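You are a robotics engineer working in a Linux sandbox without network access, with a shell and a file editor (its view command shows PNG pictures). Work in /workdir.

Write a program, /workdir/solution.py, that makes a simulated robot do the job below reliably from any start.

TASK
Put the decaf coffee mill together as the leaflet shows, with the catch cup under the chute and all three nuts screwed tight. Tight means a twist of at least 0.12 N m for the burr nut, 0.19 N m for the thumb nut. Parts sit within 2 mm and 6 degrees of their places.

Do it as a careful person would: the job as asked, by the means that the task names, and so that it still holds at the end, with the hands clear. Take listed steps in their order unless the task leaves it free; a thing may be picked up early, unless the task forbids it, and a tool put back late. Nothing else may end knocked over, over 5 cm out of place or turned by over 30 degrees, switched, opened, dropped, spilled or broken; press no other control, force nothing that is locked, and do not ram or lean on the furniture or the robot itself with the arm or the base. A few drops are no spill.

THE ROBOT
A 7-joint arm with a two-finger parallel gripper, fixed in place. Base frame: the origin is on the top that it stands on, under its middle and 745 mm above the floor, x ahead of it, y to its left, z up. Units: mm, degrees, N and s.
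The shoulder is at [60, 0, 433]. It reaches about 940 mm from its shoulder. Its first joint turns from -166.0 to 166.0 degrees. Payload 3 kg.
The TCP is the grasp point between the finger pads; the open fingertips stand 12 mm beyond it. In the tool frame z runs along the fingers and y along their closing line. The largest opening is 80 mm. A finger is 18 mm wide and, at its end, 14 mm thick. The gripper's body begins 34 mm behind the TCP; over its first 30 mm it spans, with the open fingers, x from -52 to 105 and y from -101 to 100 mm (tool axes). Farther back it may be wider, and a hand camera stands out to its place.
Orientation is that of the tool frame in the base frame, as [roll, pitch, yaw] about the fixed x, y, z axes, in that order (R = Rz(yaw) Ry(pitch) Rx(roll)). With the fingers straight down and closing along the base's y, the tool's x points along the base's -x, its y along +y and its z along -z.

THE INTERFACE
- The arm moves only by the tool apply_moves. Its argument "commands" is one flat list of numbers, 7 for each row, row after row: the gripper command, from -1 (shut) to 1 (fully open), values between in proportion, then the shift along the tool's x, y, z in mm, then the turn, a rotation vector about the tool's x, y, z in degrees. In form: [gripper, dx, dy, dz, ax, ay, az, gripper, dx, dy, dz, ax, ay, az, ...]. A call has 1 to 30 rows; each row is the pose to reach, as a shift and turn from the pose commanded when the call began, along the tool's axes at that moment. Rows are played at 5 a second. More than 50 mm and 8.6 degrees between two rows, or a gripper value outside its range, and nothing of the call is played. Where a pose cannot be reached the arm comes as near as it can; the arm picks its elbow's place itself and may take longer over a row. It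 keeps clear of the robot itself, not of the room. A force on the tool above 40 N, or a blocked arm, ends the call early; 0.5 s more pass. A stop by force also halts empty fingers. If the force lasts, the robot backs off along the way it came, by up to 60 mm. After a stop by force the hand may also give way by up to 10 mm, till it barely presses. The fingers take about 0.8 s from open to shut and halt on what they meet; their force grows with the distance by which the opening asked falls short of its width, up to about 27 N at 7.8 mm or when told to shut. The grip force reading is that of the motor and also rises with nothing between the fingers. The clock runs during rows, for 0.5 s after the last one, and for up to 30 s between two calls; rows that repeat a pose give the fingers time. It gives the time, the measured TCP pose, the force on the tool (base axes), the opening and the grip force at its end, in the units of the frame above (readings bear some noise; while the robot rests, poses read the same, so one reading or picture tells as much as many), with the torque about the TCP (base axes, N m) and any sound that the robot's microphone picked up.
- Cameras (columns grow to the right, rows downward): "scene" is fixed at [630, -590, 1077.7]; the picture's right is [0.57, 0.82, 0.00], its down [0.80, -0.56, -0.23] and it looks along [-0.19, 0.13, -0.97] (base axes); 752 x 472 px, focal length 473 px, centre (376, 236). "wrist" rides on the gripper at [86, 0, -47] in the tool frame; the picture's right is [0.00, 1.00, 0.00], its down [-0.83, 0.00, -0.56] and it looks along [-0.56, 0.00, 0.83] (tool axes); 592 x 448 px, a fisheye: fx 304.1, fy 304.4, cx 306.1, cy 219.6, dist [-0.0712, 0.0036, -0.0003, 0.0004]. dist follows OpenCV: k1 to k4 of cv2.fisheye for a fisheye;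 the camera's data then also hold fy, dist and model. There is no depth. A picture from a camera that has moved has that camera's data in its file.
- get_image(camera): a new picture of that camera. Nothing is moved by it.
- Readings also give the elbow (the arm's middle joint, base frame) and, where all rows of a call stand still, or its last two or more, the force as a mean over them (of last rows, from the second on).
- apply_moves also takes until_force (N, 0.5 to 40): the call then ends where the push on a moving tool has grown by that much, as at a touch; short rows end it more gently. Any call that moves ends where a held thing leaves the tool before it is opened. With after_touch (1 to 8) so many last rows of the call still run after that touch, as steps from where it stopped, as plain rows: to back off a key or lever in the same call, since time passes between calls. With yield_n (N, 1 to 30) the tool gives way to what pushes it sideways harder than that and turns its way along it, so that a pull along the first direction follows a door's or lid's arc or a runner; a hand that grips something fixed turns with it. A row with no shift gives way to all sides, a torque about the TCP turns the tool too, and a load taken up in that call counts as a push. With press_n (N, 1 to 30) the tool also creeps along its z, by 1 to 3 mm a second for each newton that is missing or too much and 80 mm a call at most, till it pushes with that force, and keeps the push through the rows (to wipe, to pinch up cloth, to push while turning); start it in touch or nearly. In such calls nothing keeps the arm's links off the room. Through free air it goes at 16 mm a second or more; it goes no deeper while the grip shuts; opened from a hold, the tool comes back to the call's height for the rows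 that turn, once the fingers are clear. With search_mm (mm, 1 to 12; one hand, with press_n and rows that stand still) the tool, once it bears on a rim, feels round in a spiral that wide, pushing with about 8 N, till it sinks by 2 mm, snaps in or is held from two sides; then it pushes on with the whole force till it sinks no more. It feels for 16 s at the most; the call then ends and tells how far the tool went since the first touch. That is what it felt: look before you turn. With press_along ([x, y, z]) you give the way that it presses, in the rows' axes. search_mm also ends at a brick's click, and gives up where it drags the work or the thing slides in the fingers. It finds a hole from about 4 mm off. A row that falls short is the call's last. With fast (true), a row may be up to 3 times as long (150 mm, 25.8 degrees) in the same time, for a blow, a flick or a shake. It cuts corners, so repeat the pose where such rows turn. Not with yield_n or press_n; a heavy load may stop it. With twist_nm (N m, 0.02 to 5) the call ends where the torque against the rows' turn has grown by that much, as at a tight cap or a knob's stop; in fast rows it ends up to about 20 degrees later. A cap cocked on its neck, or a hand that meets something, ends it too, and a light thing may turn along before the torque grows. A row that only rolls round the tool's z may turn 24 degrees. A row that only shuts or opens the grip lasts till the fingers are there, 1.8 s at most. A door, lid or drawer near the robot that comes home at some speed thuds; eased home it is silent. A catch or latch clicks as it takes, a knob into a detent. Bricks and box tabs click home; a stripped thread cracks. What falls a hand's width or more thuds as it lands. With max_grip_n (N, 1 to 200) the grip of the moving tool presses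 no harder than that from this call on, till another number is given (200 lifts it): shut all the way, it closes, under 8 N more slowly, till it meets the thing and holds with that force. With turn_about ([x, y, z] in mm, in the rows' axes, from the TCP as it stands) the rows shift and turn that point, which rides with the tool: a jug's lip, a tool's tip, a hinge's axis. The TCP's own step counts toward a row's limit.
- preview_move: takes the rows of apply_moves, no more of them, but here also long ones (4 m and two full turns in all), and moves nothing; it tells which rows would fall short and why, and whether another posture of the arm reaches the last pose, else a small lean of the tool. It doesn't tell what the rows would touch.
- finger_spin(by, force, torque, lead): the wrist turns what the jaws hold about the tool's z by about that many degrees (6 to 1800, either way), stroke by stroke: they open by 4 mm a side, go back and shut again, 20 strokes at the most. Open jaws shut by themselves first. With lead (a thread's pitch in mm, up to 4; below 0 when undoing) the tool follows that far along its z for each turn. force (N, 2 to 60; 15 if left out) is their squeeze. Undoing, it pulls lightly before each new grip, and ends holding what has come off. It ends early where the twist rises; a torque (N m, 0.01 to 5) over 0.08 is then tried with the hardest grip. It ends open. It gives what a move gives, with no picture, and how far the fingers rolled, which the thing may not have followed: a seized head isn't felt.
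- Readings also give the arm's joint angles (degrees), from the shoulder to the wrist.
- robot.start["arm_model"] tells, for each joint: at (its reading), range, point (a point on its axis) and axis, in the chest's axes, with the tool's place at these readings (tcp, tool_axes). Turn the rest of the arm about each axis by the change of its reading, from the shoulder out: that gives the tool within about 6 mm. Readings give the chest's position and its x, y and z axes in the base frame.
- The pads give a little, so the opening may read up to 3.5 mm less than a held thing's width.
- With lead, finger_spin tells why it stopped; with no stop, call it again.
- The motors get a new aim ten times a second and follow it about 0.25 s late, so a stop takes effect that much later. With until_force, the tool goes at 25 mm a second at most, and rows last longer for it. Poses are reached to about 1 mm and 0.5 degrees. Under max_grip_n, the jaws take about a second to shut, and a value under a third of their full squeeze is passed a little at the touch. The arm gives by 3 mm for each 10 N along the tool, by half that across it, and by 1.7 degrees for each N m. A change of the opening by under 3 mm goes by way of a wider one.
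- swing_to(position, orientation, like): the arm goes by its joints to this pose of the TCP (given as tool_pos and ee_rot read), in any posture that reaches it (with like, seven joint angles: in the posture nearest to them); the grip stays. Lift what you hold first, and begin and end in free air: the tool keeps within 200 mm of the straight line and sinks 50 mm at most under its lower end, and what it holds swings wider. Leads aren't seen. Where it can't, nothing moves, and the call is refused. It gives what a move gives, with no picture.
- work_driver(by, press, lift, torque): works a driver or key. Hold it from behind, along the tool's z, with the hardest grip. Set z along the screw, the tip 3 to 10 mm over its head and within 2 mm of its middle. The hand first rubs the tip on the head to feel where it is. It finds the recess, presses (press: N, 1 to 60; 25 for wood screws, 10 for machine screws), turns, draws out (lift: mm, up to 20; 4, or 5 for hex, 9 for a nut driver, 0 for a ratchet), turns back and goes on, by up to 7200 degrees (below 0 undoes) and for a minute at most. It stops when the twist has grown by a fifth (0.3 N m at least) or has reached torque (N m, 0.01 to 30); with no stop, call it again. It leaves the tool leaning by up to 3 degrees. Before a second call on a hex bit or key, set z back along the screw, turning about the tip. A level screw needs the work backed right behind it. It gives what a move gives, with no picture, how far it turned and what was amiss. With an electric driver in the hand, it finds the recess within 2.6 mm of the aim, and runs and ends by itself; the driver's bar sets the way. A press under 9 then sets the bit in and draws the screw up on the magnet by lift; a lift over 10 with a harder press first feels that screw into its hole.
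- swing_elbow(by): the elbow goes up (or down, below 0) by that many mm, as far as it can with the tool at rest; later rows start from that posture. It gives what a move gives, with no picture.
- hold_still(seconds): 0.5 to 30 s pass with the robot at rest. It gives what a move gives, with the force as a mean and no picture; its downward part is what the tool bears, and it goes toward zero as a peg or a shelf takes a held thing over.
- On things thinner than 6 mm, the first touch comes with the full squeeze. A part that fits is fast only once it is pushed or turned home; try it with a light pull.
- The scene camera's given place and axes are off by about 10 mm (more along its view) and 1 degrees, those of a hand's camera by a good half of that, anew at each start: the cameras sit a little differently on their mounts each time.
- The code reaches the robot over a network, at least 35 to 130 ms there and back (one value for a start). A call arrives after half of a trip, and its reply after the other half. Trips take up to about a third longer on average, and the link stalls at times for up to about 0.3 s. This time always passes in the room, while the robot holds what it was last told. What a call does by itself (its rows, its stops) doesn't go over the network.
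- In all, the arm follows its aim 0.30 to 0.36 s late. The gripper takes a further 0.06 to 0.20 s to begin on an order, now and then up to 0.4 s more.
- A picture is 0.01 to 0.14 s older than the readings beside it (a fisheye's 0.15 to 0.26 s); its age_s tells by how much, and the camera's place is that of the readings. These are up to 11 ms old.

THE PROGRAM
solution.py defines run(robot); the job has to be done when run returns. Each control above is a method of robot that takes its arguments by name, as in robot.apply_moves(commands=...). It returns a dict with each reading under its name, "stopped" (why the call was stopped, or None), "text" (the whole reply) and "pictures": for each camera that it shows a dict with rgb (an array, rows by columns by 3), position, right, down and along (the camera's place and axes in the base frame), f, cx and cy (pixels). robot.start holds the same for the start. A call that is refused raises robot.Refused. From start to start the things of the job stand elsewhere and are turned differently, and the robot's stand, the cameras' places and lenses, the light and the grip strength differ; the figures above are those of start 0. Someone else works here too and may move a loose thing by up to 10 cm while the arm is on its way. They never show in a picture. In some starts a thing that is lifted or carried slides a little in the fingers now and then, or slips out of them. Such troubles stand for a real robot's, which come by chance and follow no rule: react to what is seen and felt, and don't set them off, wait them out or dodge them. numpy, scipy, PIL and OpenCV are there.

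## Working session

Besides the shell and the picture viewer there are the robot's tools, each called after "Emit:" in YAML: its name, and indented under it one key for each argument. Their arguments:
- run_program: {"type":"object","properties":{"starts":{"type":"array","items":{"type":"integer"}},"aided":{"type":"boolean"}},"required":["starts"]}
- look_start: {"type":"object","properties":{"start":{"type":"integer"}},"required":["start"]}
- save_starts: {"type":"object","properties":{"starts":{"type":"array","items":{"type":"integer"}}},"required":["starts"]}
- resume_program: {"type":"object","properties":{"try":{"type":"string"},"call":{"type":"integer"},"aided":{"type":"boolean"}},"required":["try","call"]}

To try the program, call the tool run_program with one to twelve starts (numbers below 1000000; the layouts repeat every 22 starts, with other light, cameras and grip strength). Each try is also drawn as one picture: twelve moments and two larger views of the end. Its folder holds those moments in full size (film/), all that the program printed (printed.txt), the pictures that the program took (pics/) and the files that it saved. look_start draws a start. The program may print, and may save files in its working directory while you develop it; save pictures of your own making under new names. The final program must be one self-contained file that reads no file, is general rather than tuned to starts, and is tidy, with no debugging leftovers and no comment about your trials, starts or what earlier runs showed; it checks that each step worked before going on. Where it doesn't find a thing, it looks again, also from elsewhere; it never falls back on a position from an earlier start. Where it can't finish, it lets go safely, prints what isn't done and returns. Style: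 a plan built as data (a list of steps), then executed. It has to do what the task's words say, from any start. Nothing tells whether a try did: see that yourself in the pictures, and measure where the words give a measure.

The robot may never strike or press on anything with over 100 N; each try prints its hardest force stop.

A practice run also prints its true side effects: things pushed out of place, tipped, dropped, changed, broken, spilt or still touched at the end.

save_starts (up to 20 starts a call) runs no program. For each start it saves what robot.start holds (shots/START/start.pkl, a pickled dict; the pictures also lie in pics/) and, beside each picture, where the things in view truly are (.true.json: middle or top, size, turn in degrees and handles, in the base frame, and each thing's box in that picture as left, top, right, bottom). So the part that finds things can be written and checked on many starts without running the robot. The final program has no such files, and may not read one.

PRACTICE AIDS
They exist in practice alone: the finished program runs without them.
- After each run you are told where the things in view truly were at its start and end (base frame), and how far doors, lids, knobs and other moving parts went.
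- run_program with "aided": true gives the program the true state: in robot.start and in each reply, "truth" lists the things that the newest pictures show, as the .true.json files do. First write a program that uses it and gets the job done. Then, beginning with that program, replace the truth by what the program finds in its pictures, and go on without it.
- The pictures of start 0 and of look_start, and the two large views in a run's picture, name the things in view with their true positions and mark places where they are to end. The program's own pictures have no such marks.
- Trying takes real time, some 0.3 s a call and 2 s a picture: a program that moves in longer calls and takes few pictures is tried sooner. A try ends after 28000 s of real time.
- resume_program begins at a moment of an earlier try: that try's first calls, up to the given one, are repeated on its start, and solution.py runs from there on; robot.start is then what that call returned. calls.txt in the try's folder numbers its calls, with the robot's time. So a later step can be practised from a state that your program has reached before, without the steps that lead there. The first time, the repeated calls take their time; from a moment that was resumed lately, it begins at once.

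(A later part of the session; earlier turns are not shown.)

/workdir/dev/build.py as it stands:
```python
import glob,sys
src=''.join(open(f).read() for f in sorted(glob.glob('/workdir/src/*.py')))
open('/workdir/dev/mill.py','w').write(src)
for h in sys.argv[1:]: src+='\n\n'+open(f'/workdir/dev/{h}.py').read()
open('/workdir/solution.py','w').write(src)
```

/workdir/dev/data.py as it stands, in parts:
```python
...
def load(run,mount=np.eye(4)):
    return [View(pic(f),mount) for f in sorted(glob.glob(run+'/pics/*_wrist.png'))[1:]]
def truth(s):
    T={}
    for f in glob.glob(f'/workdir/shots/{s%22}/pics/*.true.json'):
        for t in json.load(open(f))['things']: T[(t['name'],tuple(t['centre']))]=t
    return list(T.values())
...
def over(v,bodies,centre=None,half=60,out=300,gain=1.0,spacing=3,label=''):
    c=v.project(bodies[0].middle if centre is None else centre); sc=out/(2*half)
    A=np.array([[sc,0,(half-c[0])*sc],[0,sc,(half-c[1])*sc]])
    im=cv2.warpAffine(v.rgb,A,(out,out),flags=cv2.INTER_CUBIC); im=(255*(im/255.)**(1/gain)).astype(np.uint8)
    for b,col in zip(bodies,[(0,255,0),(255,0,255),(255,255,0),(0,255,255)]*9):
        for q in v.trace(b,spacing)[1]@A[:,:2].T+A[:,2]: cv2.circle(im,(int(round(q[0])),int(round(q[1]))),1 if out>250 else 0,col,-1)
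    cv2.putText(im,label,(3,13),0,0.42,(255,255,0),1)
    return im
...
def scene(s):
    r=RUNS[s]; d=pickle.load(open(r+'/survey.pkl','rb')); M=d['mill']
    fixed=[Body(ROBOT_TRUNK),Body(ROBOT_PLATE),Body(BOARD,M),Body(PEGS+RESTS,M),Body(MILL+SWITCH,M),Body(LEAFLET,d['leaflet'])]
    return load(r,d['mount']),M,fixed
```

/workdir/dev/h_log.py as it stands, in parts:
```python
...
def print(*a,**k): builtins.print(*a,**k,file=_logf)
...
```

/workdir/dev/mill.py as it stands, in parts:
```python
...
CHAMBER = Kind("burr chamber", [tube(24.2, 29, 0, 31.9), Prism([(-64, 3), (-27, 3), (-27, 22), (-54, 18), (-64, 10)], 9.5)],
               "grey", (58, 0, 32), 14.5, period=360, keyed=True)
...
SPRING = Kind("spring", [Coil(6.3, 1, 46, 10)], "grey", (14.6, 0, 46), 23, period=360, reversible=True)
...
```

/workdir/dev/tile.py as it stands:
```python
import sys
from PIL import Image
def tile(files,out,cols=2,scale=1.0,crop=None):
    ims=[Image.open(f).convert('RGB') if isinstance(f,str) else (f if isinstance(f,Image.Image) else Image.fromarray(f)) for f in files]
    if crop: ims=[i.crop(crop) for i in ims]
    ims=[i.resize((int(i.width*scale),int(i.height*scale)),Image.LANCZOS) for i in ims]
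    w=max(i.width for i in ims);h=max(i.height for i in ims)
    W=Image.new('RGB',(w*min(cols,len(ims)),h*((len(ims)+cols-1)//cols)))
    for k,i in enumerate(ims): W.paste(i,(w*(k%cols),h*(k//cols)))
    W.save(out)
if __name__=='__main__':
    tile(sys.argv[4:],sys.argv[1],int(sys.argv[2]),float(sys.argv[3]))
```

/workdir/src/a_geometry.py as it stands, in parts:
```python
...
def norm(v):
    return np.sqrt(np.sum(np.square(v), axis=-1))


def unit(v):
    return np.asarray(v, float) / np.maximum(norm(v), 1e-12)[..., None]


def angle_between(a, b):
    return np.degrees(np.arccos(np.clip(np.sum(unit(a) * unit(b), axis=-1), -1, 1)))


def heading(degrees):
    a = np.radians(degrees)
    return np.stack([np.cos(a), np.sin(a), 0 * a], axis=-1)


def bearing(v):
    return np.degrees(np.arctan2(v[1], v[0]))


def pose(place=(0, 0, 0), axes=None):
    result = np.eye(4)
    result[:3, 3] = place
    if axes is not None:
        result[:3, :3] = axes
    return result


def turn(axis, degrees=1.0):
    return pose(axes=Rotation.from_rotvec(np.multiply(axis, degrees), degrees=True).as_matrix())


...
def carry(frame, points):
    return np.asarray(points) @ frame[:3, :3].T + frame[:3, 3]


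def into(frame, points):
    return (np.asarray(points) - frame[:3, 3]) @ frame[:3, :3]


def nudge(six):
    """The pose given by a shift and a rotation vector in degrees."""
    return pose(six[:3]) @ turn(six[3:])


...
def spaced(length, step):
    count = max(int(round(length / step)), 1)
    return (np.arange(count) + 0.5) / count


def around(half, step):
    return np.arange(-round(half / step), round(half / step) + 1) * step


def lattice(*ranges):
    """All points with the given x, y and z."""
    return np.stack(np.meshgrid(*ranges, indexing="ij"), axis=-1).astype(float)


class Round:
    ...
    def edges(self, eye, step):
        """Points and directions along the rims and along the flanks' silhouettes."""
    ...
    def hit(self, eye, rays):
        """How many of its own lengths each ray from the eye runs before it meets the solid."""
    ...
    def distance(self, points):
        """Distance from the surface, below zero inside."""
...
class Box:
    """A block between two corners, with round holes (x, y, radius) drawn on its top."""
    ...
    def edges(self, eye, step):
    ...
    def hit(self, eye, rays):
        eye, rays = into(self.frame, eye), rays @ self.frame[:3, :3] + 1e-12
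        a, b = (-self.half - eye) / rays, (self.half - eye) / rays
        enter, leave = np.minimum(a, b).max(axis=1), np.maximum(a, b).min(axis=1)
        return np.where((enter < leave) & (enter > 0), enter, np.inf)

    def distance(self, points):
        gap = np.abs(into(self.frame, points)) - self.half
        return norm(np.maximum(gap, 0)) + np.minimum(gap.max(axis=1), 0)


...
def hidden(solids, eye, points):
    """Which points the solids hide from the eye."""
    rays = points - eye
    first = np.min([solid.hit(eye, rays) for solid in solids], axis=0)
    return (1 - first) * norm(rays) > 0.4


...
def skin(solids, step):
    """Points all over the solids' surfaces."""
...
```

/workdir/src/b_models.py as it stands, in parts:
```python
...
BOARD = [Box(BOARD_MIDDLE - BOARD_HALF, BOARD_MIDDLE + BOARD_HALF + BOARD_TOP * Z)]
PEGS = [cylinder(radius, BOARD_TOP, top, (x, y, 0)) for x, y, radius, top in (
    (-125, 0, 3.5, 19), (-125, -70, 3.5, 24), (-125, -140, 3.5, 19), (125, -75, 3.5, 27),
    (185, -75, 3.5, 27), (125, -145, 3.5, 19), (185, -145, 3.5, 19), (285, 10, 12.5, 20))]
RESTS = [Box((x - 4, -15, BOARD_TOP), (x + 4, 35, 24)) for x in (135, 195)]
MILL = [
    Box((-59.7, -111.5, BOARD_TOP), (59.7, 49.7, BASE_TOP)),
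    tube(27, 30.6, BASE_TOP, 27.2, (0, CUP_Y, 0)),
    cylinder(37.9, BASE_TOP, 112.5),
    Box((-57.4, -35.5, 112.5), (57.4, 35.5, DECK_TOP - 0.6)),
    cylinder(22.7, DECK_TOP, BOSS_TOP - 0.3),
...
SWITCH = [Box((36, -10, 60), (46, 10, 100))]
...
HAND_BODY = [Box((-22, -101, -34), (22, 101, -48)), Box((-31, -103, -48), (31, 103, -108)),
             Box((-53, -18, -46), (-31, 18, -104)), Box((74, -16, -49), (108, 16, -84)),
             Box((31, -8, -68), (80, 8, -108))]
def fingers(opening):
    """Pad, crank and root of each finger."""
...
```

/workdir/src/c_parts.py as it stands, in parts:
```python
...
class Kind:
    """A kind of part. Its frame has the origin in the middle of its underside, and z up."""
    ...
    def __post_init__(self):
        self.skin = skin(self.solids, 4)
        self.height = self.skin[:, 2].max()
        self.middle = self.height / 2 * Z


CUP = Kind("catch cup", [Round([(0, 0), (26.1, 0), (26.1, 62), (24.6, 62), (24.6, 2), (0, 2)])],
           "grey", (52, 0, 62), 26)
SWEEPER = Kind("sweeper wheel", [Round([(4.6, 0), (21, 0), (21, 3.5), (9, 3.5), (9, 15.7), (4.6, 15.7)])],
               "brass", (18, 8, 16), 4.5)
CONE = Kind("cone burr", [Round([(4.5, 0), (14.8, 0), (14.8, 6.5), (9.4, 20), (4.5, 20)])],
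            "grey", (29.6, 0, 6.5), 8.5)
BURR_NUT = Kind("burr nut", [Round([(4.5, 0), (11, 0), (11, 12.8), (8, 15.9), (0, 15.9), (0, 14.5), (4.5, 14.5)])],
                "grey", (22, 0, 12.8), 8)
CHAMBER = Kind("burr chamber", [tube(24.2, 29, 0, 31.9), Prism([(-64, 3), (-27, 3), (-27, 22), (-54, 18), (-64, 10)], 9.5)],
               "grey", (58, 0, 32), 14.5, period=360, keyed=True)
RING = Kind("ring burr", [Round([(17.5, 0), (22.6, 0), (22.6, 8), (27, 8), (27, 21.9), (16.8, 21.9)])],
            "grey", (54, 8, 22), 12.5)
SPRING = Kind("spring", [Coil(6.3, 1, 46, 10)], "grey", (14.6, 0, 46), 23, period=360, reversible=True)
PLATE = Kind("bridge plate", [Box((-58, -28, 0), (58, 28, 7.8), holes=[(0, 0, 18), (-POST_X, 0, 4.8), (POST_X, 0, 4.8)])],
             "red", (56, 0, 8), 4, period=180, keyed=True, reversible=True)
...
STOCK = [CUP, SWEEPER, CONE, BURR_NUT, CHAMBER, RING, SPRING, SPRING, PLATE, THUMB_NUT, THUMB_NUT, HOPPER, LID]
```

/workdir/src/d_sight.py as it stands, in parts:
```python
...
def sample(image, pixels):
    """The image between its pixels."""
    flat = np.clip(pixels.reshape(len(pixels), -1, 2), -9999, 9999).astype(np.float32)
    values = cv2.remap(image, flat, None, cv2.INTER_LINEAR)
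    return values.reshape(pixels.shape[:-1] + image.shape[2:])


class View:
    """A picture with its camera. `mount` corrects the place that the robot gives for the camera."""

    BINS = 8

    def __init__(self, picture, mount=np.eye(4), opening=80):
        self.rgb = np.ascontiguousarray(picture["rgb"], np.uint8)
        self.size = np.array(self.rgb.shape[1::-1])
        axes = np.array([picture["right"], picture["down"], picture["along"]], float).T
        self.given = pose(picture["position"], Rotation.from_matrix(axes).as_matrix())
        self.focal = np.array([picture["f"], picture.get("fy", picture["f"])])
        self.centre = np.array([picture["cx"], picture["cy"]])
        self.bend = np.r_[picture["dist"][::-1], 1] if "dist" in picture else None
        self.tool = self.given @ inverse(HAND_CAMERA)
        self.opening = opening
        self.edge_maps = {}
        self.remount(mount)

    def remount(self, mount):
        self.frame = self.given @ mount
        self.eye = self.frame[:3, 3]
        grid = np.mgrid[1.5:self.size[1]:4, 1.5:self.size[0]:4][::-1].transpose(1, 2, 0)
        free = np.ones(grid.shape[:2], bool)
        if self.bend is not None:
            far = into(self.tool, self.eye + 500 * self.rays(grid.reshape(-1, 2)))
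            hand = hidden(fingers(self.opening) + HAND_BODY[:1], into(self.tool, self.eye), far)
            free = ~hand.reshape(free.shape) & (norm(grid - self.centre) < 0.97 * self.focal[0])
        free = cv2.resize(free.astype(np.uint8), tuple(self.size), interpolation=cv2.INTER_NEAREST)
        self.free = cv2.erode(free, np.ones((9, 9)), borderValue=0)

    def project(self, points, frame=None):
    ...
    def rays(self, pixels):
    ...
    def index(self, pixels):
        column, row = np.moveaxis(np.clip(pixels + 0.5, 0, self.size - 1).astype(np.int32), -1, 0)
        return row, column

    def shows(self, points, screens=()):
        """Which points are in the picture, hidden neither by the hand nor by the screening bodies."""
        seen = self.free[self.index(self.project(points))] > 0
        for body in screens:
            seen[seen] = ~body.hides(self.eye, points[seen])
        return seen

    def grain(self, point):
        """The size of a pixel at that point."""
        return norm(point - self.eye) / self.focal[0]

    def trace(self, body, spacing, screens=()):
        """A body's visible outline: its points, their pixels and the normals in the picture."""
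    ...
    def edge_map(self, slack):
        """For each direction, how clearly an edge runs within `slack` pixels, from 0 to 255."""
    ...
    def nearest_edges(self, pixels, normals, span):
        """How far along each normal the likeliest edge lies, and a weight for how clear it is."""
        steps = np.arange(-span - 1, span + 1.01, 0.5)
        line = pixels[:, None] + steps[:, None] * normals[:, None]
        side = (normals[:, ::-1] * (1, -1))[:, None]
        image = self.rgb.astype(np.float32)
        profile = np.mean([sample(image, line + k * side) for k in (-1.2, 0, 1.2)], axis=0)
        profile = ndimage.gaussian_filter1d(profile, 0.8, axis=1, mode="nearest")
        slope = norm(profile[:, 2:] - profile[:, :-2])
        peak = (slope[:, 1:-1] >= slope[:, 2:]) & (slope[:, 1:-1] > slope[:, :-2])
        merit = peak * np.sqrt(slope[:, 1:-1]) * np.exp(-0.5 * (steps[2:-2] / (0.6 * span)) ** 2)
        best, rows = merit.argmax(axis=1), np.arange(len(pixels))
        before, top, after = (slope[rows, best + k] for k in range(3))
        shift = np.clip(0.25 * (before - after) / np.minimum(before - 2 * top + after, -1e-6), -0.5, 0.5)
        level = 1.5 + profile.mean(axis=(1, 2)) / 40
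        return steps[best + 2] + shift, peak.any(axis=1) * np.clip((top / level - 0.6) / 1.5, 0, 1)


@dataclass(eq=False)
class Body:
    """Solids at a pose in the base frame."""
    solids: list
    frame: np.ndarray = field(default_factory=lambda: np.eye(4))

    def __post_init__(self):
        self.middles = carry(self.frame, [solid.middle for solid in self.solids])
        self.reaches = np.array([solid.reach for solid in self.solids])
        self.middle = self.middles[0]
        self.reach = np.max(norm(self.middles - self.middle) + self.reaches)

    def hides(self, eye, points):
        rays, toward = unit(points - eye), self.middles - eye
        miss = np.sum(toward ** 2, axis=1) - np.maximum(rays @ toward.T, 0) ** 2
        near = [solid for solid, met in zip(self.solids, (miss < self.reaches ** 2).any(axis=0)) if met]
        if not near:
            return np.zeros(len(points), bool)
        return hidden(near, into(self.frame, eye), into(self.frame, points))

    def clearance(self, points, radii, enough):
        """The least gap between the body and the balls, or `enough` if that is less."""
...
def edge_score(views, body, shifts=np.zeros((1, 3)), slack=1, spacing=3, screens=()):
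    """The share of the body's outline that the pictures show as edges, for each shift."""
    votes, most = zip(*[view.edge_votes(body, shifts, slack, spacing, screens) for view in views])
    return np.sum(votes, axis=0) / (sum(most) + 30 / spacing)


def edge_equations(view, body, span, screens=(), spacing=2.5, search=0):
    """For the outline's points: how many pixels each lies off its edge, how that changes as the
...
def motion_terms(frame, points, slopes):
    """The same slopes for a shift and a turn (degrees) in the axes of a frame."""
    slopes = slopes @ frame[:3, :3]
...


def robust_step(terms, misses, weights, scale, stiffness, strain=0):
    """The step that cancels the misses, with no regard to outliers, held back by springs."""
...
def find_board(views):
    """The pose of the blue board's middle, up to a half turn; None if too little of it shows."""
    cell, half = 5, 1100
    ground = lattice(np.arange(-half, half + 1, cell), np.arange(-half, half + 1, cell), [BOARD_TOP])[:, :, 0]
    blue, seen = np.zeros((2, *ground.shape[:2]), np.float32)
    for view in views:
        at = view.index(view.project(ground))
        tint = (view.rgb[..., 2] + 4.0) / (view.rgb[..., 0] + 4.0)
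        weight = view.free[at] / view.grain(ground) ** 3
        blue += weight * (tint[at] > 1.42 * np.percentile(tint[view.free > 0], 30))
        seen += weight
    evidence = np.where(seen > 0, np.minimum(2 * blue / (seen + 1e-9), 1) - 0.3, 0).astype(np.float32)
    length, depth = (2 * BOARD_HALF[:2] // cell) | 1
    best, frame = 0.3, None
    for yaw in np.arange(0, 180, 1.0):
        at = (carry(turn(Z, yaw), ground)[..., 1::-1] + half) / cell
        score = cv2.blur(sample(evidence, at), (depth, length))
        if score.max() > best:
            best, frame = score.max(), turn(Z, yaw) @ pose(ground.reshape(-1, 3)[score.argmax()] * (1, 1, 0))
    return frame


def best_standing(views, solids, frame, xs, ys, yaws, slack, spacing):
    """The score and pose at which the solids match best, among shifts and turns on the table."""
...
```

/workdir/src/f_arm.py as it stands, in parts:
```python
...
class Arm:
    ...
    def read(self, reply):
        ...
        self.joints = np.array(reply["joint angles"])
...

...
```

View /workdir/v/a.png

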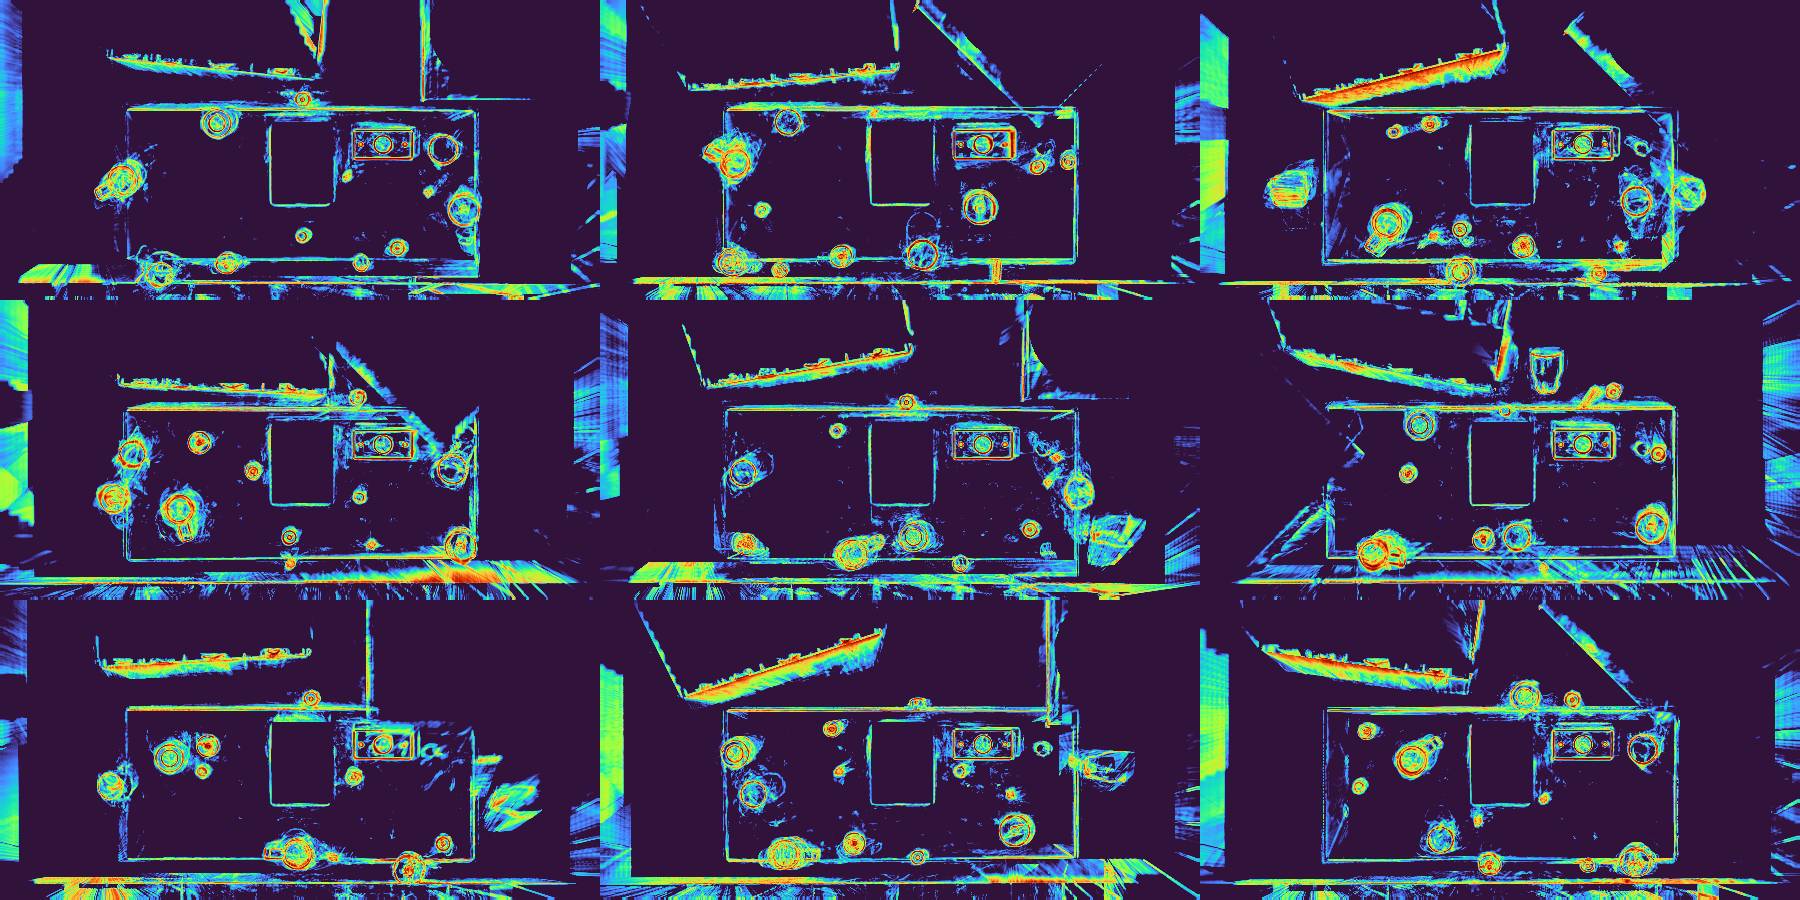

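```bash
cd /workdir; python3 - <<'E'
s=open('src/d_sight.py').read()
s=s.replace('''@dataclass(eq=False)
class Body:
    """Solids at a pose in the base frame."""
    solids: list
    frame: np.ndarray = field(default_factory=lambda: np.eye(4))

    def __post_init__(self):
''','''class Body:
    """Solids at a pose in the base frame."""

    def __init__(self, solids, frame=np.eye(4)):
        self.solids, self.frame = solids, frame
''')
s=s.replace('''        grid = np.mgrid[1.5:self.size[1]:4, 1.5:self.size[0]:4][::-1].transpose(1, 2, 0)
        free = np.ones(grid.shape[:2], bool)
        if self.bend is not None:
            far = into(self.tool, self.eye + 500 * self.rays(grid.reshape(-1, 2)))
            hand = hidden(fingers(self.opening) + HAND_BODY[:1], into(self.tool, self.eye), far)
            free = ~hand.reshape(free.shape) & (norm(grid - self.centre) < 0.97 * self.focal[0])
        free = cv2.resize(free.astype(np.uint8), tuple(self.size), interpolation=cv2.INTER_NEAREST)
        self.free = cv2.erode(free, np.ones((9, 9)), borderValue=0)
''','''        on_hand = self.bend is not None
        self.free = self.uncovered([Body(fingers(self.opening) + HAND_BODY[:1], self.tool)] * on_hand)

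    def uncovered(self, bodies):
        """A mask of the pixels within the lens's circle that the bodies leave free."""
        grid = np.mgrid[1.5:self.size[1]:4, 1.5:self.size[0]:4][::-1].transpose(1, 2, 0)
        free = norm(grid - self.centre) < 0.97 * self.focal[0]
        far = self.eye + 2000 * self.rays(grid)
        for body in bodies:
            free[free] = ~body.hides(self.eye, far[free])
        free = cv2.resize(free.astype(np.uint8), tuple(self.size), interpolation=cv2.INTER_NEAREST)
        return cv2.erode(free, np.ones((9, 9)), borderValue=0)
''')
s=s.replace('''        self.remount(mount)

''','''        self.remount(mount)
        self.cast = np.percentile(chroma(self.rgb[self.free > 0][::50]), 70, axis=0)

''')
s=s.replace('''class View:''','''def chroma(rgb):
    """The logarithms of red over green and of red over blue."""
    return np.log((rgb[..., :1] + 4.0) / (rgb[..., 1:] + 4.0))


class View:''')
s=s.replace('''    def grain(self, point):''','''    def tints(self, points):
        """The colours at the points, rid of the camera's cast."""
        return chroma(self.rgb[self.index(self.project(points))]) - self.cast

    def grain(self, point):''')
s=s.replace('''        at = view.index(view.project(ground))
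        tint = (view.rgb[..., 2] + 4.0) / (view.rgb[..., 0] + 4.0)
        weight = view.free[at] / view.grain(ground) ** 3
        blue += weight * (tint[at] > 1.42 * np.percentile(tint[view.free > 0], 30))
''','''        weight = view.shows(ground) / view.grain(ground) ** 3
        blue += weight * (view.tints(ground)[..., 1] < -0.35)
''')
s=s.replace('''        image = self.rgb.astype(np.float32)
        profile = np.mean([sample(image,''','''        profile = np.mean([sample(self.rgb,''')
open('src/d_sight.py','w').write(s)
s=open('src/c_parts.py').read()
s=s.replace('''        self.middle = self.height / 2 * Z
''','''        self.middle = self.height / 2 * Z
        self.reach = norm(self.skin - self.middle).max()
        self.hull = np.vstack([solid.edges(1e4 * Z, 5)[0] for solid in self.solids])
        ups = heading(np.arange(181))[:, [1, 2, 0]]
        self.poise = np.max((self.balance * Z - self.skin) @ ups.T, axis=0)
        self.rests = sorted({self.comes_to_rest(tilt) for tilt in range(0, 181, 15)})

    def comes_to_rest(self, tilt):
        """The tilt at which it ends when it is let go at the given one on level ground."""
        tilt = int(round(tilt))
        while True:
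            near = np.arange(max(tilt - 3, 0), min(tilt + 4, 181))
            lowest = near[self.poise[near].argmin()]
            if lowest == tilt:
                return tilt
            tilt = lowest
''')
s=s.replace('''CUP = Kind(''','''TINTS = {"grey": (0, 0), "brass": (0.3, 1.5), "wood": (0.45, 0.8), "red": (1.1, 1.1)}
CUP = Kind(''')
open('src/c_parts.py','w').write(s)
E
cat > src/e_find.py <<'E'


# ---------------------------------------------------------------------------------------------
# Finding the parts
# ---------------------------------------------------------------------------------------------

SURE, LIKELY = 0.6, 0.45     # shares of a part's outline that the pictures bear out


class Part(Body):
    """A part at a pose, with how well the pictures bear that out."""

    def __init__(self, kind, frame, score=0.0):
        super().__init__(kind.solids, frame)
        self.kind, self.score = kind, score
        self.tilt = angle_between(frame[:3, 2], Z)

    def moved(self, motion):
        """After a shift and a turn about its middle, both along the base's axes."""
        return Part(self.kind, pose(self.middle) @ motion @ pose(-self.middle) @ self.frame, self.score)

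    def turned(self, motion):
        """After a turn about its middle, along its own axes."""
        return Part(self.kind, self.frame @ pose(self.kind.middle) @ motion @ pose(-self.kind.middle), self.score)

    def gap_to(self, bodies):
        return clearance(bodies, self.frame, self.kind.skin, 0, 30)

    def rated(self, views, screens=()):
        score = edge_score(views, self, screens=screens)[0]
        points = carry(self.frame, self.kind.skin)
        points = points[points[:, 2] > points[:, 2].min() + 2]
        tints = np.vstack([view.tints(points[view.shows(points, screens)]) for view in views])
        tint = np.median(tints, axis=0) if len(tints) else np.zeros(2)
        agrees = min(TINTS, key=lambda name: norm(tint - TINTS[name])) == self.kind.tint
        return Part(self.kind, self.frame, score if agrees else 0.6 * score)

    def fitted(self, views, spans=(4, 3, 2, 2, 1.5), screens=(), stiffness=(1, 1, 1, 0.1, 0.1, 0.1), axes=np.eye(3)):
        """Moved so that its outline lies on the pictures' edges. The stiffness holds it back in
        each shift and turn along the axes."""
        part, strain, stiffness = self, np.zeros(6), np.array(stiffness)
        for span in spans:
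            equations = [edge_equations(view, part, span, screens) for view in views]
            points, slopes, misses, weights = map(np.concatenate, zip(*equations))
            terms = motion_terms(pose(part.middle, axes), points, slopes)
            step = robust_step(terms, misses, weights, 0.25 * span, stiffness, 0.2 * strain)
            part, strain = part.moved(nudge(np.r_[axes @ step[:3], axes @ step[3:]])), strain + step
        return part.rated(views, screens)


class Spot:
    """A place where a part may lie, with the pictures that show it best and the ground under it."""

    HALF = 150

    def __init__(self, place, views, bodies, count=5):
        self.place, self.bodies, self.views = place, bodies, []
        merits = {view: view.grain(place) ** -2 for view in views if view.shows(place[None], bodies)[0]}
        while merits and len(self.views) < count:
            best = max(merits, key=merits.get)
            self.views.append(best)
            merits = {view: merit * min(0.3 + angle_between(view.eye - place, best.eye - place) / 40, 1)
                      for view, merit in merits.items() if view is not best}
        cells = lattice(around(self.HALF, 2), around(self.HALF, 2), [0])[:, :, 0] + place * (1, 1, 0)
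        sky = place + 1e4 * Z
        self.ground = np.zeros(cells.shape[:2], np.float32)
        for body in bodies:
            for solid, middle in zip(body.solids, body.middles):
                if solid not in PEGS and middle[2] < place[2] + 5 and norm(middle - place) < solid.reach + 80:
                    share = solid.hit(into(body.frame, sky), (cells.reshape(-1, 3) - sky) @ body.frame[:3, :3])
                    heights = (1 - share.reshape(self.ground.shape)) * sky[2]
                    self.ground = np.maximum(self.ground, np.where(heights < place[2] + 15, heights, 0))

    def ground_under(self, points):
        cell = np.clip((points[..., :2] - self.place[:2] + self.HALF + 1) / 2, 0, self.HALF).astype(int)
        return self.ground[cell[..., 0], cell[..., 1]]

    def slid(self, part, radius, slack):
        """The part at the place on the ground, within the radius, where it matches best."""
        grain = np.mean([view.grain(self.place) for view in self.views])
        steps = around(radius, (1 + slack) * grain)
        shifts = lattice(steps, steps, [0]).reshape(-1, 3)
        shifts = shifts[norm(shifts) <= radius + 1]
        hull = carry(part.frame, part.kind.hull)
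        hull = hull[hull[:, 2] < hull[:, 2].min() + 14]
        shifts[:, 2] = np.max(self.ground_under(hull + shifts[:, None]) - hull[:, 2], axis=1)
        scores = edge_score(self.views[:4], part, shifts, slack, max(3, 0.18 * part.kind.reach / grain))
        return Part(part.kind, pose(shifts[scores.argmax()]) @ part.frame, scores.max())

    def spun(self, part, radius):
        """The part at the turn about its own axis at which it matches best."""
        step = 7.5 if part.kind.keyed else 45
        flips = [0] if part.kind.reversible else [0, 180]
        tries = [self.slid(part.turned(turn(X, flip) @ turn(Z, spin)), radius, 2 if part.kind.keyed else 0)
                 for spin in np.arange(0, part.kind.period, step) for flip in flips]
        return best_of(tries) or part

    def search(self, kind, tilts, radius):
        """The best match for a part of that kind at one of the tilts."""
        step = tilt_step(kind)
        upright = Part(kind, pose(self.place - kind.middle))
        if kind.keyed:
            upright, radius = self.spun(upright, radius), 25
            upright = upright.turned(turn(Y, 180)) if upright.tilt > 90 else upright
        tries = [self.slid(upright.moved(turn(heading(way), tilt)), radius, 3)
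                 for tilt in tilts for way in 360 * spaced(360 * np.sin(np.radians(tilt)), step)]
        tries = sorted(tries, key=lambda part: -part.score)[:6]
        tries = [self.spun(part, 4).fitted(self.views, (6, 4, 3), self.bodies) for part in tries]
        return best_of([self.settled(part) for part in sorted(tries, key=lambda part: -part.score)[:2]])

    def settled(self, part):
        """Fitted closely. A part that lies nearly as it would on level ground is taken to lie so."""
        if part.kind.reversible and part.tilt > 90:
            part = part.turned(turn(X, 180))
        part = part.fitted(self.views, screens=self.bodies)
        rest = min(part.kind.rests, key=lambda tilt: abs(tilt - part.tilt))
        level = part.moved(turn(unit(np.cross(Z, part.frame[:3, 2])), rest - part.tilt))
        if abs(rest - part.tilt) < 10 and abs(self.hover(level)) < 3:
            level = level.moved(pose(-self.hover(level) * Z))
            level = level.fitted(self.views, (2, 1.5, 1.5), self.bodies, (1, 1, 1e7, 1e7, 1e7, 0.1))
            part = level if level.score > part.score - 0.03 else part
        if abs(self.hover(part)) > 4 or part.gap_to(self.bodies) < -3:
            part.score *= 0.7
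        return part

    def hover(self, part):
        """How high the part is over the ground."""
        hull = carry(part.frame, part.kind.hull)
        ground = np.min([self.ground_under(hull + side) for side in 2 * heading(np.arange(45, 360, 90))], axis=0)
        return np.min(hull[:, 2] - ground)


def best_of(parts):
    return max(parts, key=lambda part: part.score, default=None)


def tilt_step(kind):
    return np.clip(500 / kind.solids[0].reach, 12, 22)


def likely_tilts(kind, tier):
    """Upright, then as it may rest on level ground, then leaning, then anyhow."""
    rests = [tilt for tilt in kind.rests[1:] if tilt <= 90 or not kind.reversible]
    anyhow = np.arange(0, 90 if kind.reversible else 180, tilt_step(kind))
    return ([0], rests + list(anyhow[1:3]), anyhow[3:])[tier]


def raised_places(views, mill, area, outlined, covered):
    """Places within the area (low and high corner in the mill's frame) at which the pictures agree
    on edges above the ground that no known body accounts for. The clearest come first."""
    cell = 2
    grid = carry(mill, lattice(*[np.arange(area[0][k], area[1][k], cell) for k in (0, 1)], [0])[:, :, 0])
    size = grid.shape[1::-1]
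    coarse = cv2.resize(grid, None, fx=0.2, fy=0.2, interpolation=cv2.INTER_AREA)
    layers = []
    for view in views:
        known = np.zeros_like(view.free)
        for body in outlined:
            known[view.index(view.trace(body, 1)[1])] = 1
        free = view.free * view.uncovered(covered) * (1 - cv2.dilate(known, np.ones((9, 9))))
        weight = np.minimum((view.eye[2] / norm(coarse - view.eye) / view.grain(coarse)) ** 2, 1.5)
        layers.append((view, cv2.resize(weight, size)[..., None].astype(np.float32),
                       np.dstack([view.edge_map(1).max(axis=0) / 255 * free, free]).astype(np.float32)))
    relief, height = np.zeros((2, *grid.shape[:2]))
    for z in np.arange(area[0][2], area[1][2], cell):
        sums = sum(weight * sample(image, cv2.resize(view.project(coarse + z * Z).astype(np.float32), size))
                   for view, weight, image in layers)
        score = sums[..., 0] / (sums[..., 1] + 0.6) - 0.3
        better = score > relief
        points = grid[better] + z * Z
        better[better] = np.min([solid.distance(into(body.frame, points))
                                 for body in outlined for solid in body.solids], axis=0) > 4
        relief[better], height[better] = score[better], z
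    smooth, height = (cv2.GaussianBlur(image, (0, 0), 8 / cell) for image in (relief, relief * height))
    peaks = (smooth == ndimage.maximum_filter(smooth, 30 // cell)) & (smooth > 0.04)
    places = grid[peaks] + (height[peaks] / smooth[peaks])[:, None] * Z
    return places[np.argsort(-smooth[peaks])]


def identify(spots, kinds, least):
    """The parts of those kinds that lie at the spots, and the doubtful matches for the rest."""
    kinds, found, tries = list(kinds), [], []
    for tier in range(3):
        for spot in spots:
            if spot.views and not any(covers(part, spot.place) for part in found):
                tries += [spot.search(kind, likely_tilts(kind, tier), 6 + 0.8 * kind.reach) for kind in set(kinds)]
        for part in sorted(tries, key=lambda part: (0.35 - part.score) * part.kind.reach ** 0.5):
            enough = least if tier == 2 else max(least, SURE)
            if part.kind in kinds and part.score > enough and not any(overlap(part, other) for other in found):
                kinds.remove(part.kind)
                found.append(part)
    doubts = [part for part in tries if part.kind in kinds and not any(overlap(part, other) for other in found)]
    return found, sorted(doubts, key=lambda part: -part.score)


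def covers(part, place):
    """Whether the place lies within the part as seen from above."""
    points = np.vstack([carry(part.frame, part.kind.skin * share) for share in ((1, 1, 1), (0.6, 0.6, 1), (0.2, 0.2, 1))])
    return norm((points - place)[:, :2]).min() < 6


def overlap(part, other):
    return covers(other, part.middle) or covers(part, other.middle) or part.gap_to([other]) < -2.5
E
python3 dev/build.py; cat >> dev/data.py <<'E'
def table_body(vs,M):
    sc,e=best_standing(vs,[Box((-500,0,-1),(500,1,0))],M@pose((0,-300,0)),[0],around(70,1),[0],1,8)
    return Body([Box((-900,0,-30),(900,800,0))],e),sc
def true_parts(s):
    import re
    return [t for t in truth(s) if t['name'] in [k.name for k in STOCK]]
def centre(p): return carry(p.frame,(p.kind.skin.min(0)+p.kind.skin.max(0))/2)
E
cat > dev/f2.py <<'E'
from data import *
from multiprocessing import Pool
cv2.setNumThreads(1)
def f(s):
    vs,M,fixed=scene(s); t=time.process_time()
    tb,sc=table_body(vs,M); ey=into(M,tb.frame[:3,3])[1]
    upper=Body(MILL[1:]+SWITCH,M)
    P=raised_places(vs,M,((-500,ey,6),(500,260,96)),[tb,Body(BOARD+PEGS+RESTS+MILL[:1],M)],[fixed[0],fixed[1],fixed[5],upper])
    t1=time.process_time()-t
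    found,doubts=identify([Spot(p,vs,fixed) for p in P[:30]],STOCK,LIKELY)
    T=true_parts(s); out=f'{s}: edge {ey:.0f} spots {len(P)} t {t1:.0f} {time.process_time()-t:.0f} n={len(found)} '
    ims=[]
    for p in sorted(found,key=lambda p:STOCK.index(p.kind)):
        c=[t for t in T if t['name']==p.kind.name]
        tt=min(c,key=lambda t:norm(centre(p)-t['centre'])) if c else None
        e=norm(centre(p)-tt['centre']) if c else -1
        dt=abs(p.tilt-tt['tilt']) if c else 0
        if p.kind.reversible and c: dt=min(dt,abs(180-p.tilt-tt['tilt']))
        if e>2 or dt>3 or p.score<0.6: out+=f'| {p.kind.name} {p.score:.2f} e={e:.1f} tilt {p.tilt:.0f}/{tt and tt["tilt"]} '
        v=Spot(p.middle,vs,fixed).views[0]
        ims.append(over(v,[p],half=1.2*p.reach/v.grain(p.middle),out=130,gain=1.5,label=f'{s} {p.score:.2f} {p.tilt:.0f}'))
    miss=list(STOCK)
    for p in found: miss.remove(p.kind)
    for k in miss: out+=f'| MISSING {k.name} {[round(p.score,2) for p in doubts if p.kind is k][:1]}'
    pickle.dump([(STOCK.index(p.kind),p.frame,p.score) for p in found],open(f'/workdir/v/found{s}.pkl','wb'))
    print(out,flush=True)
    return ims+[ims[0]*0]*(13-len(ims))
if __name__=='__main__':
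    if len(sys.argv)>2:
        for k in dict.fromkeys(STOCK): print(k.name,list(map(int,k.rests)),len(k.skin),len(k.hull))
    with Pool(2) as p: ims=p.map(f,eval(sys.argv[1]),1)
    tile(sum(ims,[]),'/workdir/v/a.png',13)
E
cd dev; export OMP_NUM_THREADS=1 OPENBLAS_NUM_THREADS=1; time python3 f2.py "[0,3,5,16]" v
```

```text
catch cup [0, 90, 180] 1744 128
sweeper wheel [0, 135, 180] 394 90
cone burr [0, 112, 180] 282 66
burr nut [0, 90, 180] 230 54
burr chamber [0, 90, 180] 1152 192
ring burr [0, 90, 180] 737 167
spring [0, 90, 180] 325 106
bridge plate [0, 90, 180] 1082 183
thumb nut [0, 90, 180] 240 68
hopper [0, 76, 180] 1882 276
hopper lid [0, 90, 141, 180] 798 209
3: edge -269 spots 38 t 5 300 n=8 | bridge plate 0.59 e=0.6 tilt 0/0 | thumb nut 0.45 e=0.3 tilt 0/0 | MISSING sweeper wheel [np.float64(0.44)]| MISSING spring [np.float64(0.39)]| MISSING spring [np.float64(0.39)]| MISSING thumb nut [np.float64(0.44)]| MISSING hopper lid [np.float64(0.41)]
0: edge -269 spots 35 t 5 415 n=8 | catch cup 0.63 e=3.5 tilt 20/20 | cone burr 0.55 e=1.6 tilt 33/37 | thumb nut 0.45 e=0.7 tilt 0/0 | hopper 0.46 e=381.4 tilt 111/0 | MISSING spring [np.float64(0.32)]| MISSING spring [np.float64(0.32)]| MISSING bridge plate [np.float64(0.37)]| MISSING thumb nut [np.float64(0.44)]| MISSING hopper lid [np.float64(0.4)]
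5: edge -270 spots 49 t 5 226 n=10 | bridge plate 0.60 e=0.6 tilt 0/0 | thumb nut 0.47 e=0.5 tilt 0/0 | MISSING spring [np.float64(0.44)]| MISSING spring [np.float64(0.44)]| MISSING thumb nut [np.float64(0.42)]
Still running in the background as job /tmp/bash_jobs.1000/0107ae0c0eb9 (pid 2402).
```

View /workdir/v/a.png

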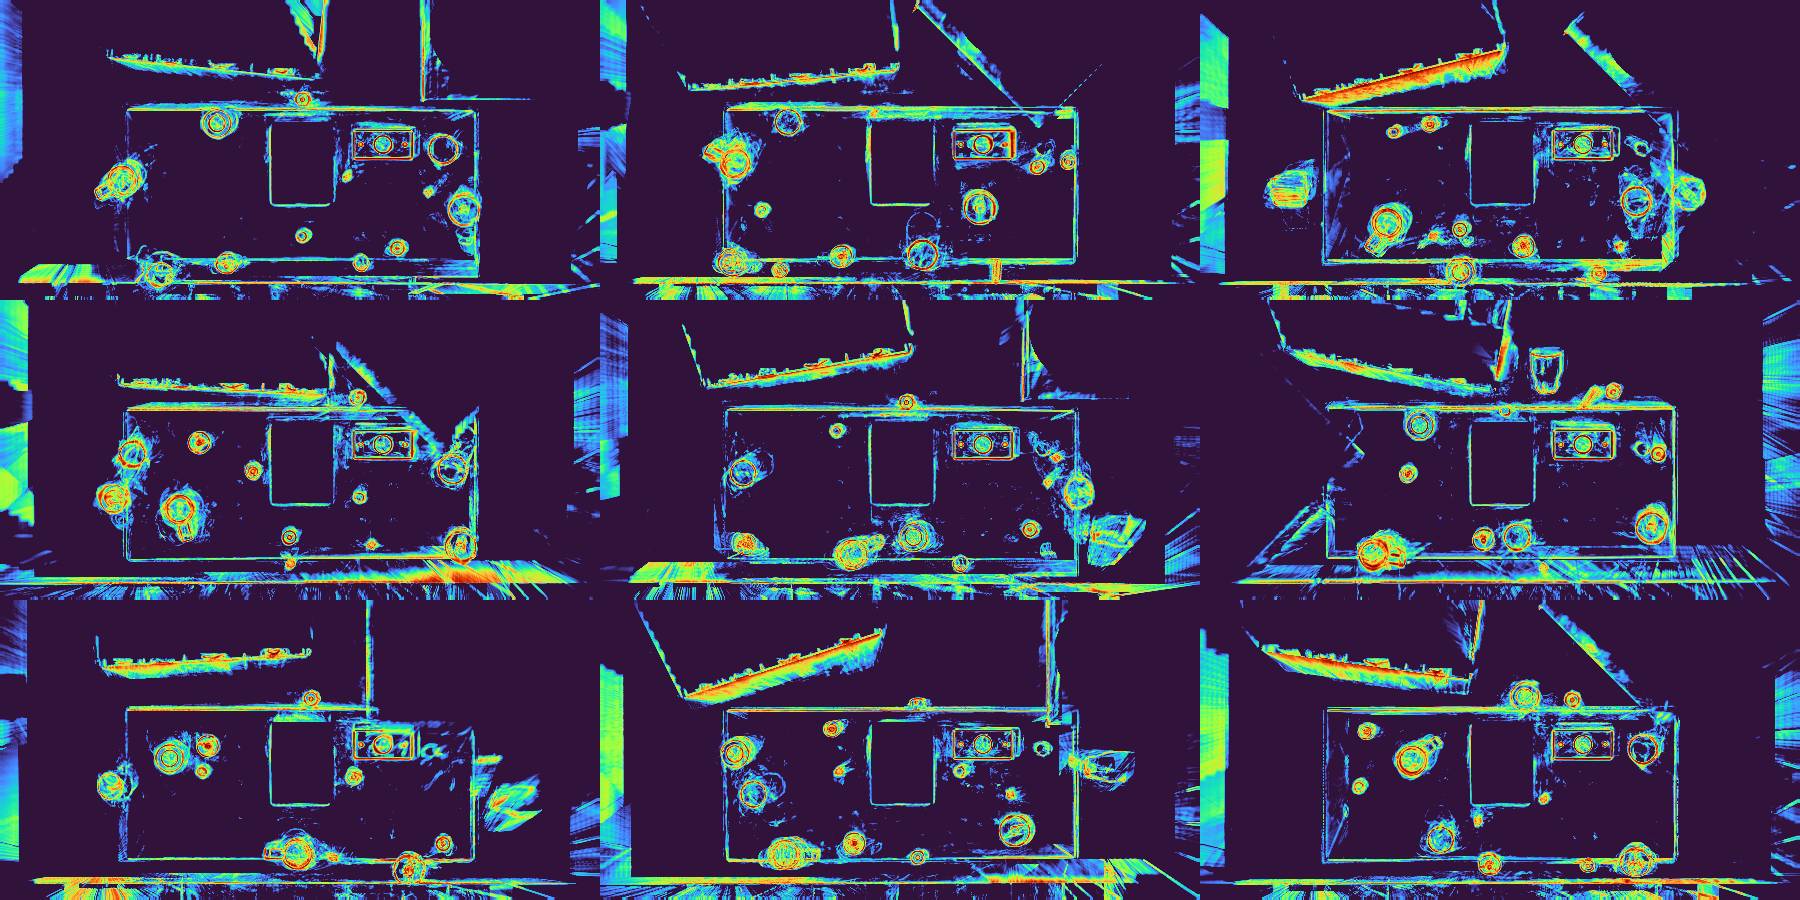

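```bash
kill -- -$(cat /tmp/bash_jobs.1000/0107ae0c0eb9/pid); cd /workdir; sed -i '1i import os; os.environ["OMP_NUM_THREADS"]=os.environ["OPENBLAS_NUM_THREADS"]="1"' dev/data.py; cat > dev/f3.py <<'E'
from data import *
from multiprocessing import Pool
import mill
cv2.setNumThreads(1)
for k in STOCK: k.tint0=k.tint; k.tint='grey'
for n in ('brass','wood','red'): del mill.TINTS[n]
def f(s):
    vs,M,fixed=scene(s); out=[]
    for t in true_parts(s):
        k=[k for k in STOCK if k.name==t['name']][0]
        sp=Spot(np.array(t['centre'],float),vs,fixed)
        p=sp.search(k,[t['tilt']],20 if k is CHAMBER else 3)
        P=carry(p.frame,k.skin); P=P[P[:,2]>P[:,2].min()+2]
        ti=np.vstack([v.tints(P[v.shows(P,fixed)]) for v in sp.views])
        out.append((s,STOCK.index(k),p.frame,p.score,norm(centre(p)-t['centre']),p.tilt,t['tilt'],np.median(ti,0),t['centre']))
    return out
with Pool(2) as p: R=sum(p.map(f,range(22),1),[])
pickle.dump(R,open('/workdir/v/gt.pkl','wb'))
for k in dict.fromkeys(STOCK):
    r=[x for x in R if STOCK[x[1]] is k]
    print(k.name,len(r),'score',np.percentile([x[3] for x in r],[0,10,50,100]),'err',np.percentile([x[4] for x in r],[50,90,100]),'tint',*np.percentile([x[7] for x in r],[0,50,100],axis=0))
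    print('    bad',[(x[0],round(float(x[3]),2),round(float(x[4]),1),int(x[5]),x[6]) for x in r if x[4]>2.2 or min(abs(x[5]-x[6]),abs(180-x[5]-x[6]) if k.reversible else 99)>3])
E
cd dev; time python3 f3.py
```

```text
catch cup 22 score [0.6  0.67 0.71 0.76] err [0.75 1.32 1.68] tint [-0.32 -0.63] [-0.18 -0.41] [-0.03 -0.06]
    bad []
sweeper wheel 22 score [0.65 0.67 0.73 0.77] err [0.85 1.24 1.46] tint [0.08 0.79] [0.21 1.08] [0.23 1.15]
    bad []
cone burr 22 score [0.56 0.61 0.7  0.75] err [0.74 1.14 1.55] tint [-0.17 -0.39] [-0.12 -0.32] [-0.03 -0.08]
    bad []
burr nut 22 score [0.53 0.58 0.64 0.69] err [0.67 1.2  1.42] tint [-0.08 -0.18] [-0.06 -0.12] [-0.02 -0.04]
    bad []
burr chamber 22 score [0.68 0.7  0.73 0.76] err [0.75 1.46 1.74] tint [-0.13 -0.32] [-0.08 -0.21] [-0.04 -0.11]
    bad []
ring burr 22 score [0.68 0.69 0.72 0.77] err [0.72 1.16 1.82] tint [-0.1  -0.24] [-0.06 -0.16] [-0.02 -0.06]
    bad []
spring 44 score [0.28 0.33 0.4  0.46] err [1.5  1.78 3.18] tint [-0.1  -0.23] [-0.07 -0.16] [-0.02 -0.05]
    bad [(3, 0.39, 3.0, 89, 90), (7, 0.36, 2.2, 0, 0), (16, 0.38, 3.2, 90, 90)]
bridge plate 22 score [0.45 0.57 0.58 0.6 ] err [0.65 1.38 5.59] tint [0.64 0.6 ] [0.79 0.79] [0.94 0.95]
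    bad [(20, 0.45, 5.6, 9, 0)]
thumb nut 44 score [0.58 0.65 0.75 0.79] err [0.59 1.2  1.8 ] tint [-0.01  0.46] [0.17 0.92] [0.25 1.09]
    bad []
hopper 22 score [0.41 0.43 0.62 0.69] err [0.91 1.24 1.7 ] tint [-0.23 -0.46] [-0.13 -0.25] [-0.07 -0.14]
    bad []
hopper lid 22 score [0.58 0.62 0.68 0.73] err [0.73 1.13 1.46] tint [0.17 0.26] [0.23 0.37] [0.27 0.45]
    bad []
real	1m21.520s
user	2m30.397s
sys	0m9.021s
```

```bash
cd /workdir; cat > dev/f4.py <<'E'
from data import *
M,mount,S=pickle.load(open('/workdir/runs/010_start11/low.pkl','rb'))
fixed=[Body(BOARD,M),Body(MILL,M)]
ims=[]
for i in (24,28):
    vs=[View(p,mount) for _,p in S[i:i+4]]; c=np.array(S[i][0]['centre'],float)
    sp=Spot(c,vs,fixed)
    p=sp.search(SPRING,[0],3); print(p.score,centre(p)-c,p.tilt,bearing(p.frame[:3,0]),S[i][0]['yaw'])
    for v in vs[:3]:
        for sp_ in (2.5,):
            ims.append(over(v,[p],half=28/v.grain(c),out=560,gain=1.3,spacing=sp_)[::-1,::-1][:,130:430])
tile(ims,'/workdir/v/a.png',6)
R=pickle.load(open('/workdir/v/gt.pkl','rb'))
print(np.array([np.r_[centre(Part(SPRING,x[2]))-x[8]] for x in R if STOCK[x[1]] is SPRING][:14]).T)
E
cd dev; python3 f4.py
```

```text
0.4790771304525008 [-0.14  0.39 -1.26] 0.0 -45.197394174280014 137.0
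0.4731686212704152 [-0.95  0.74 -1.26] 0.0 138.9149555015249 70.0
[[ 0.08 -0.99 -0.14  0.11  0.97 -0.33  0.19  2.27 -0.7  -1.05 -1.15 -0.58 -0.78 -0.28]
 [-0.03  0.49 -0.87 -0.78 -0.61 -0.7  -1.19  2.01 -0.79 -0.09 -0.15 -0.63 -0.88 -0.89]
 [-1.26 -1.26 -1.26 -1.26 -1.26 -1.26 -1.26  0.29 -1.26 -1.26 -1.26 -1.26 -1.26 -1.26]]
```

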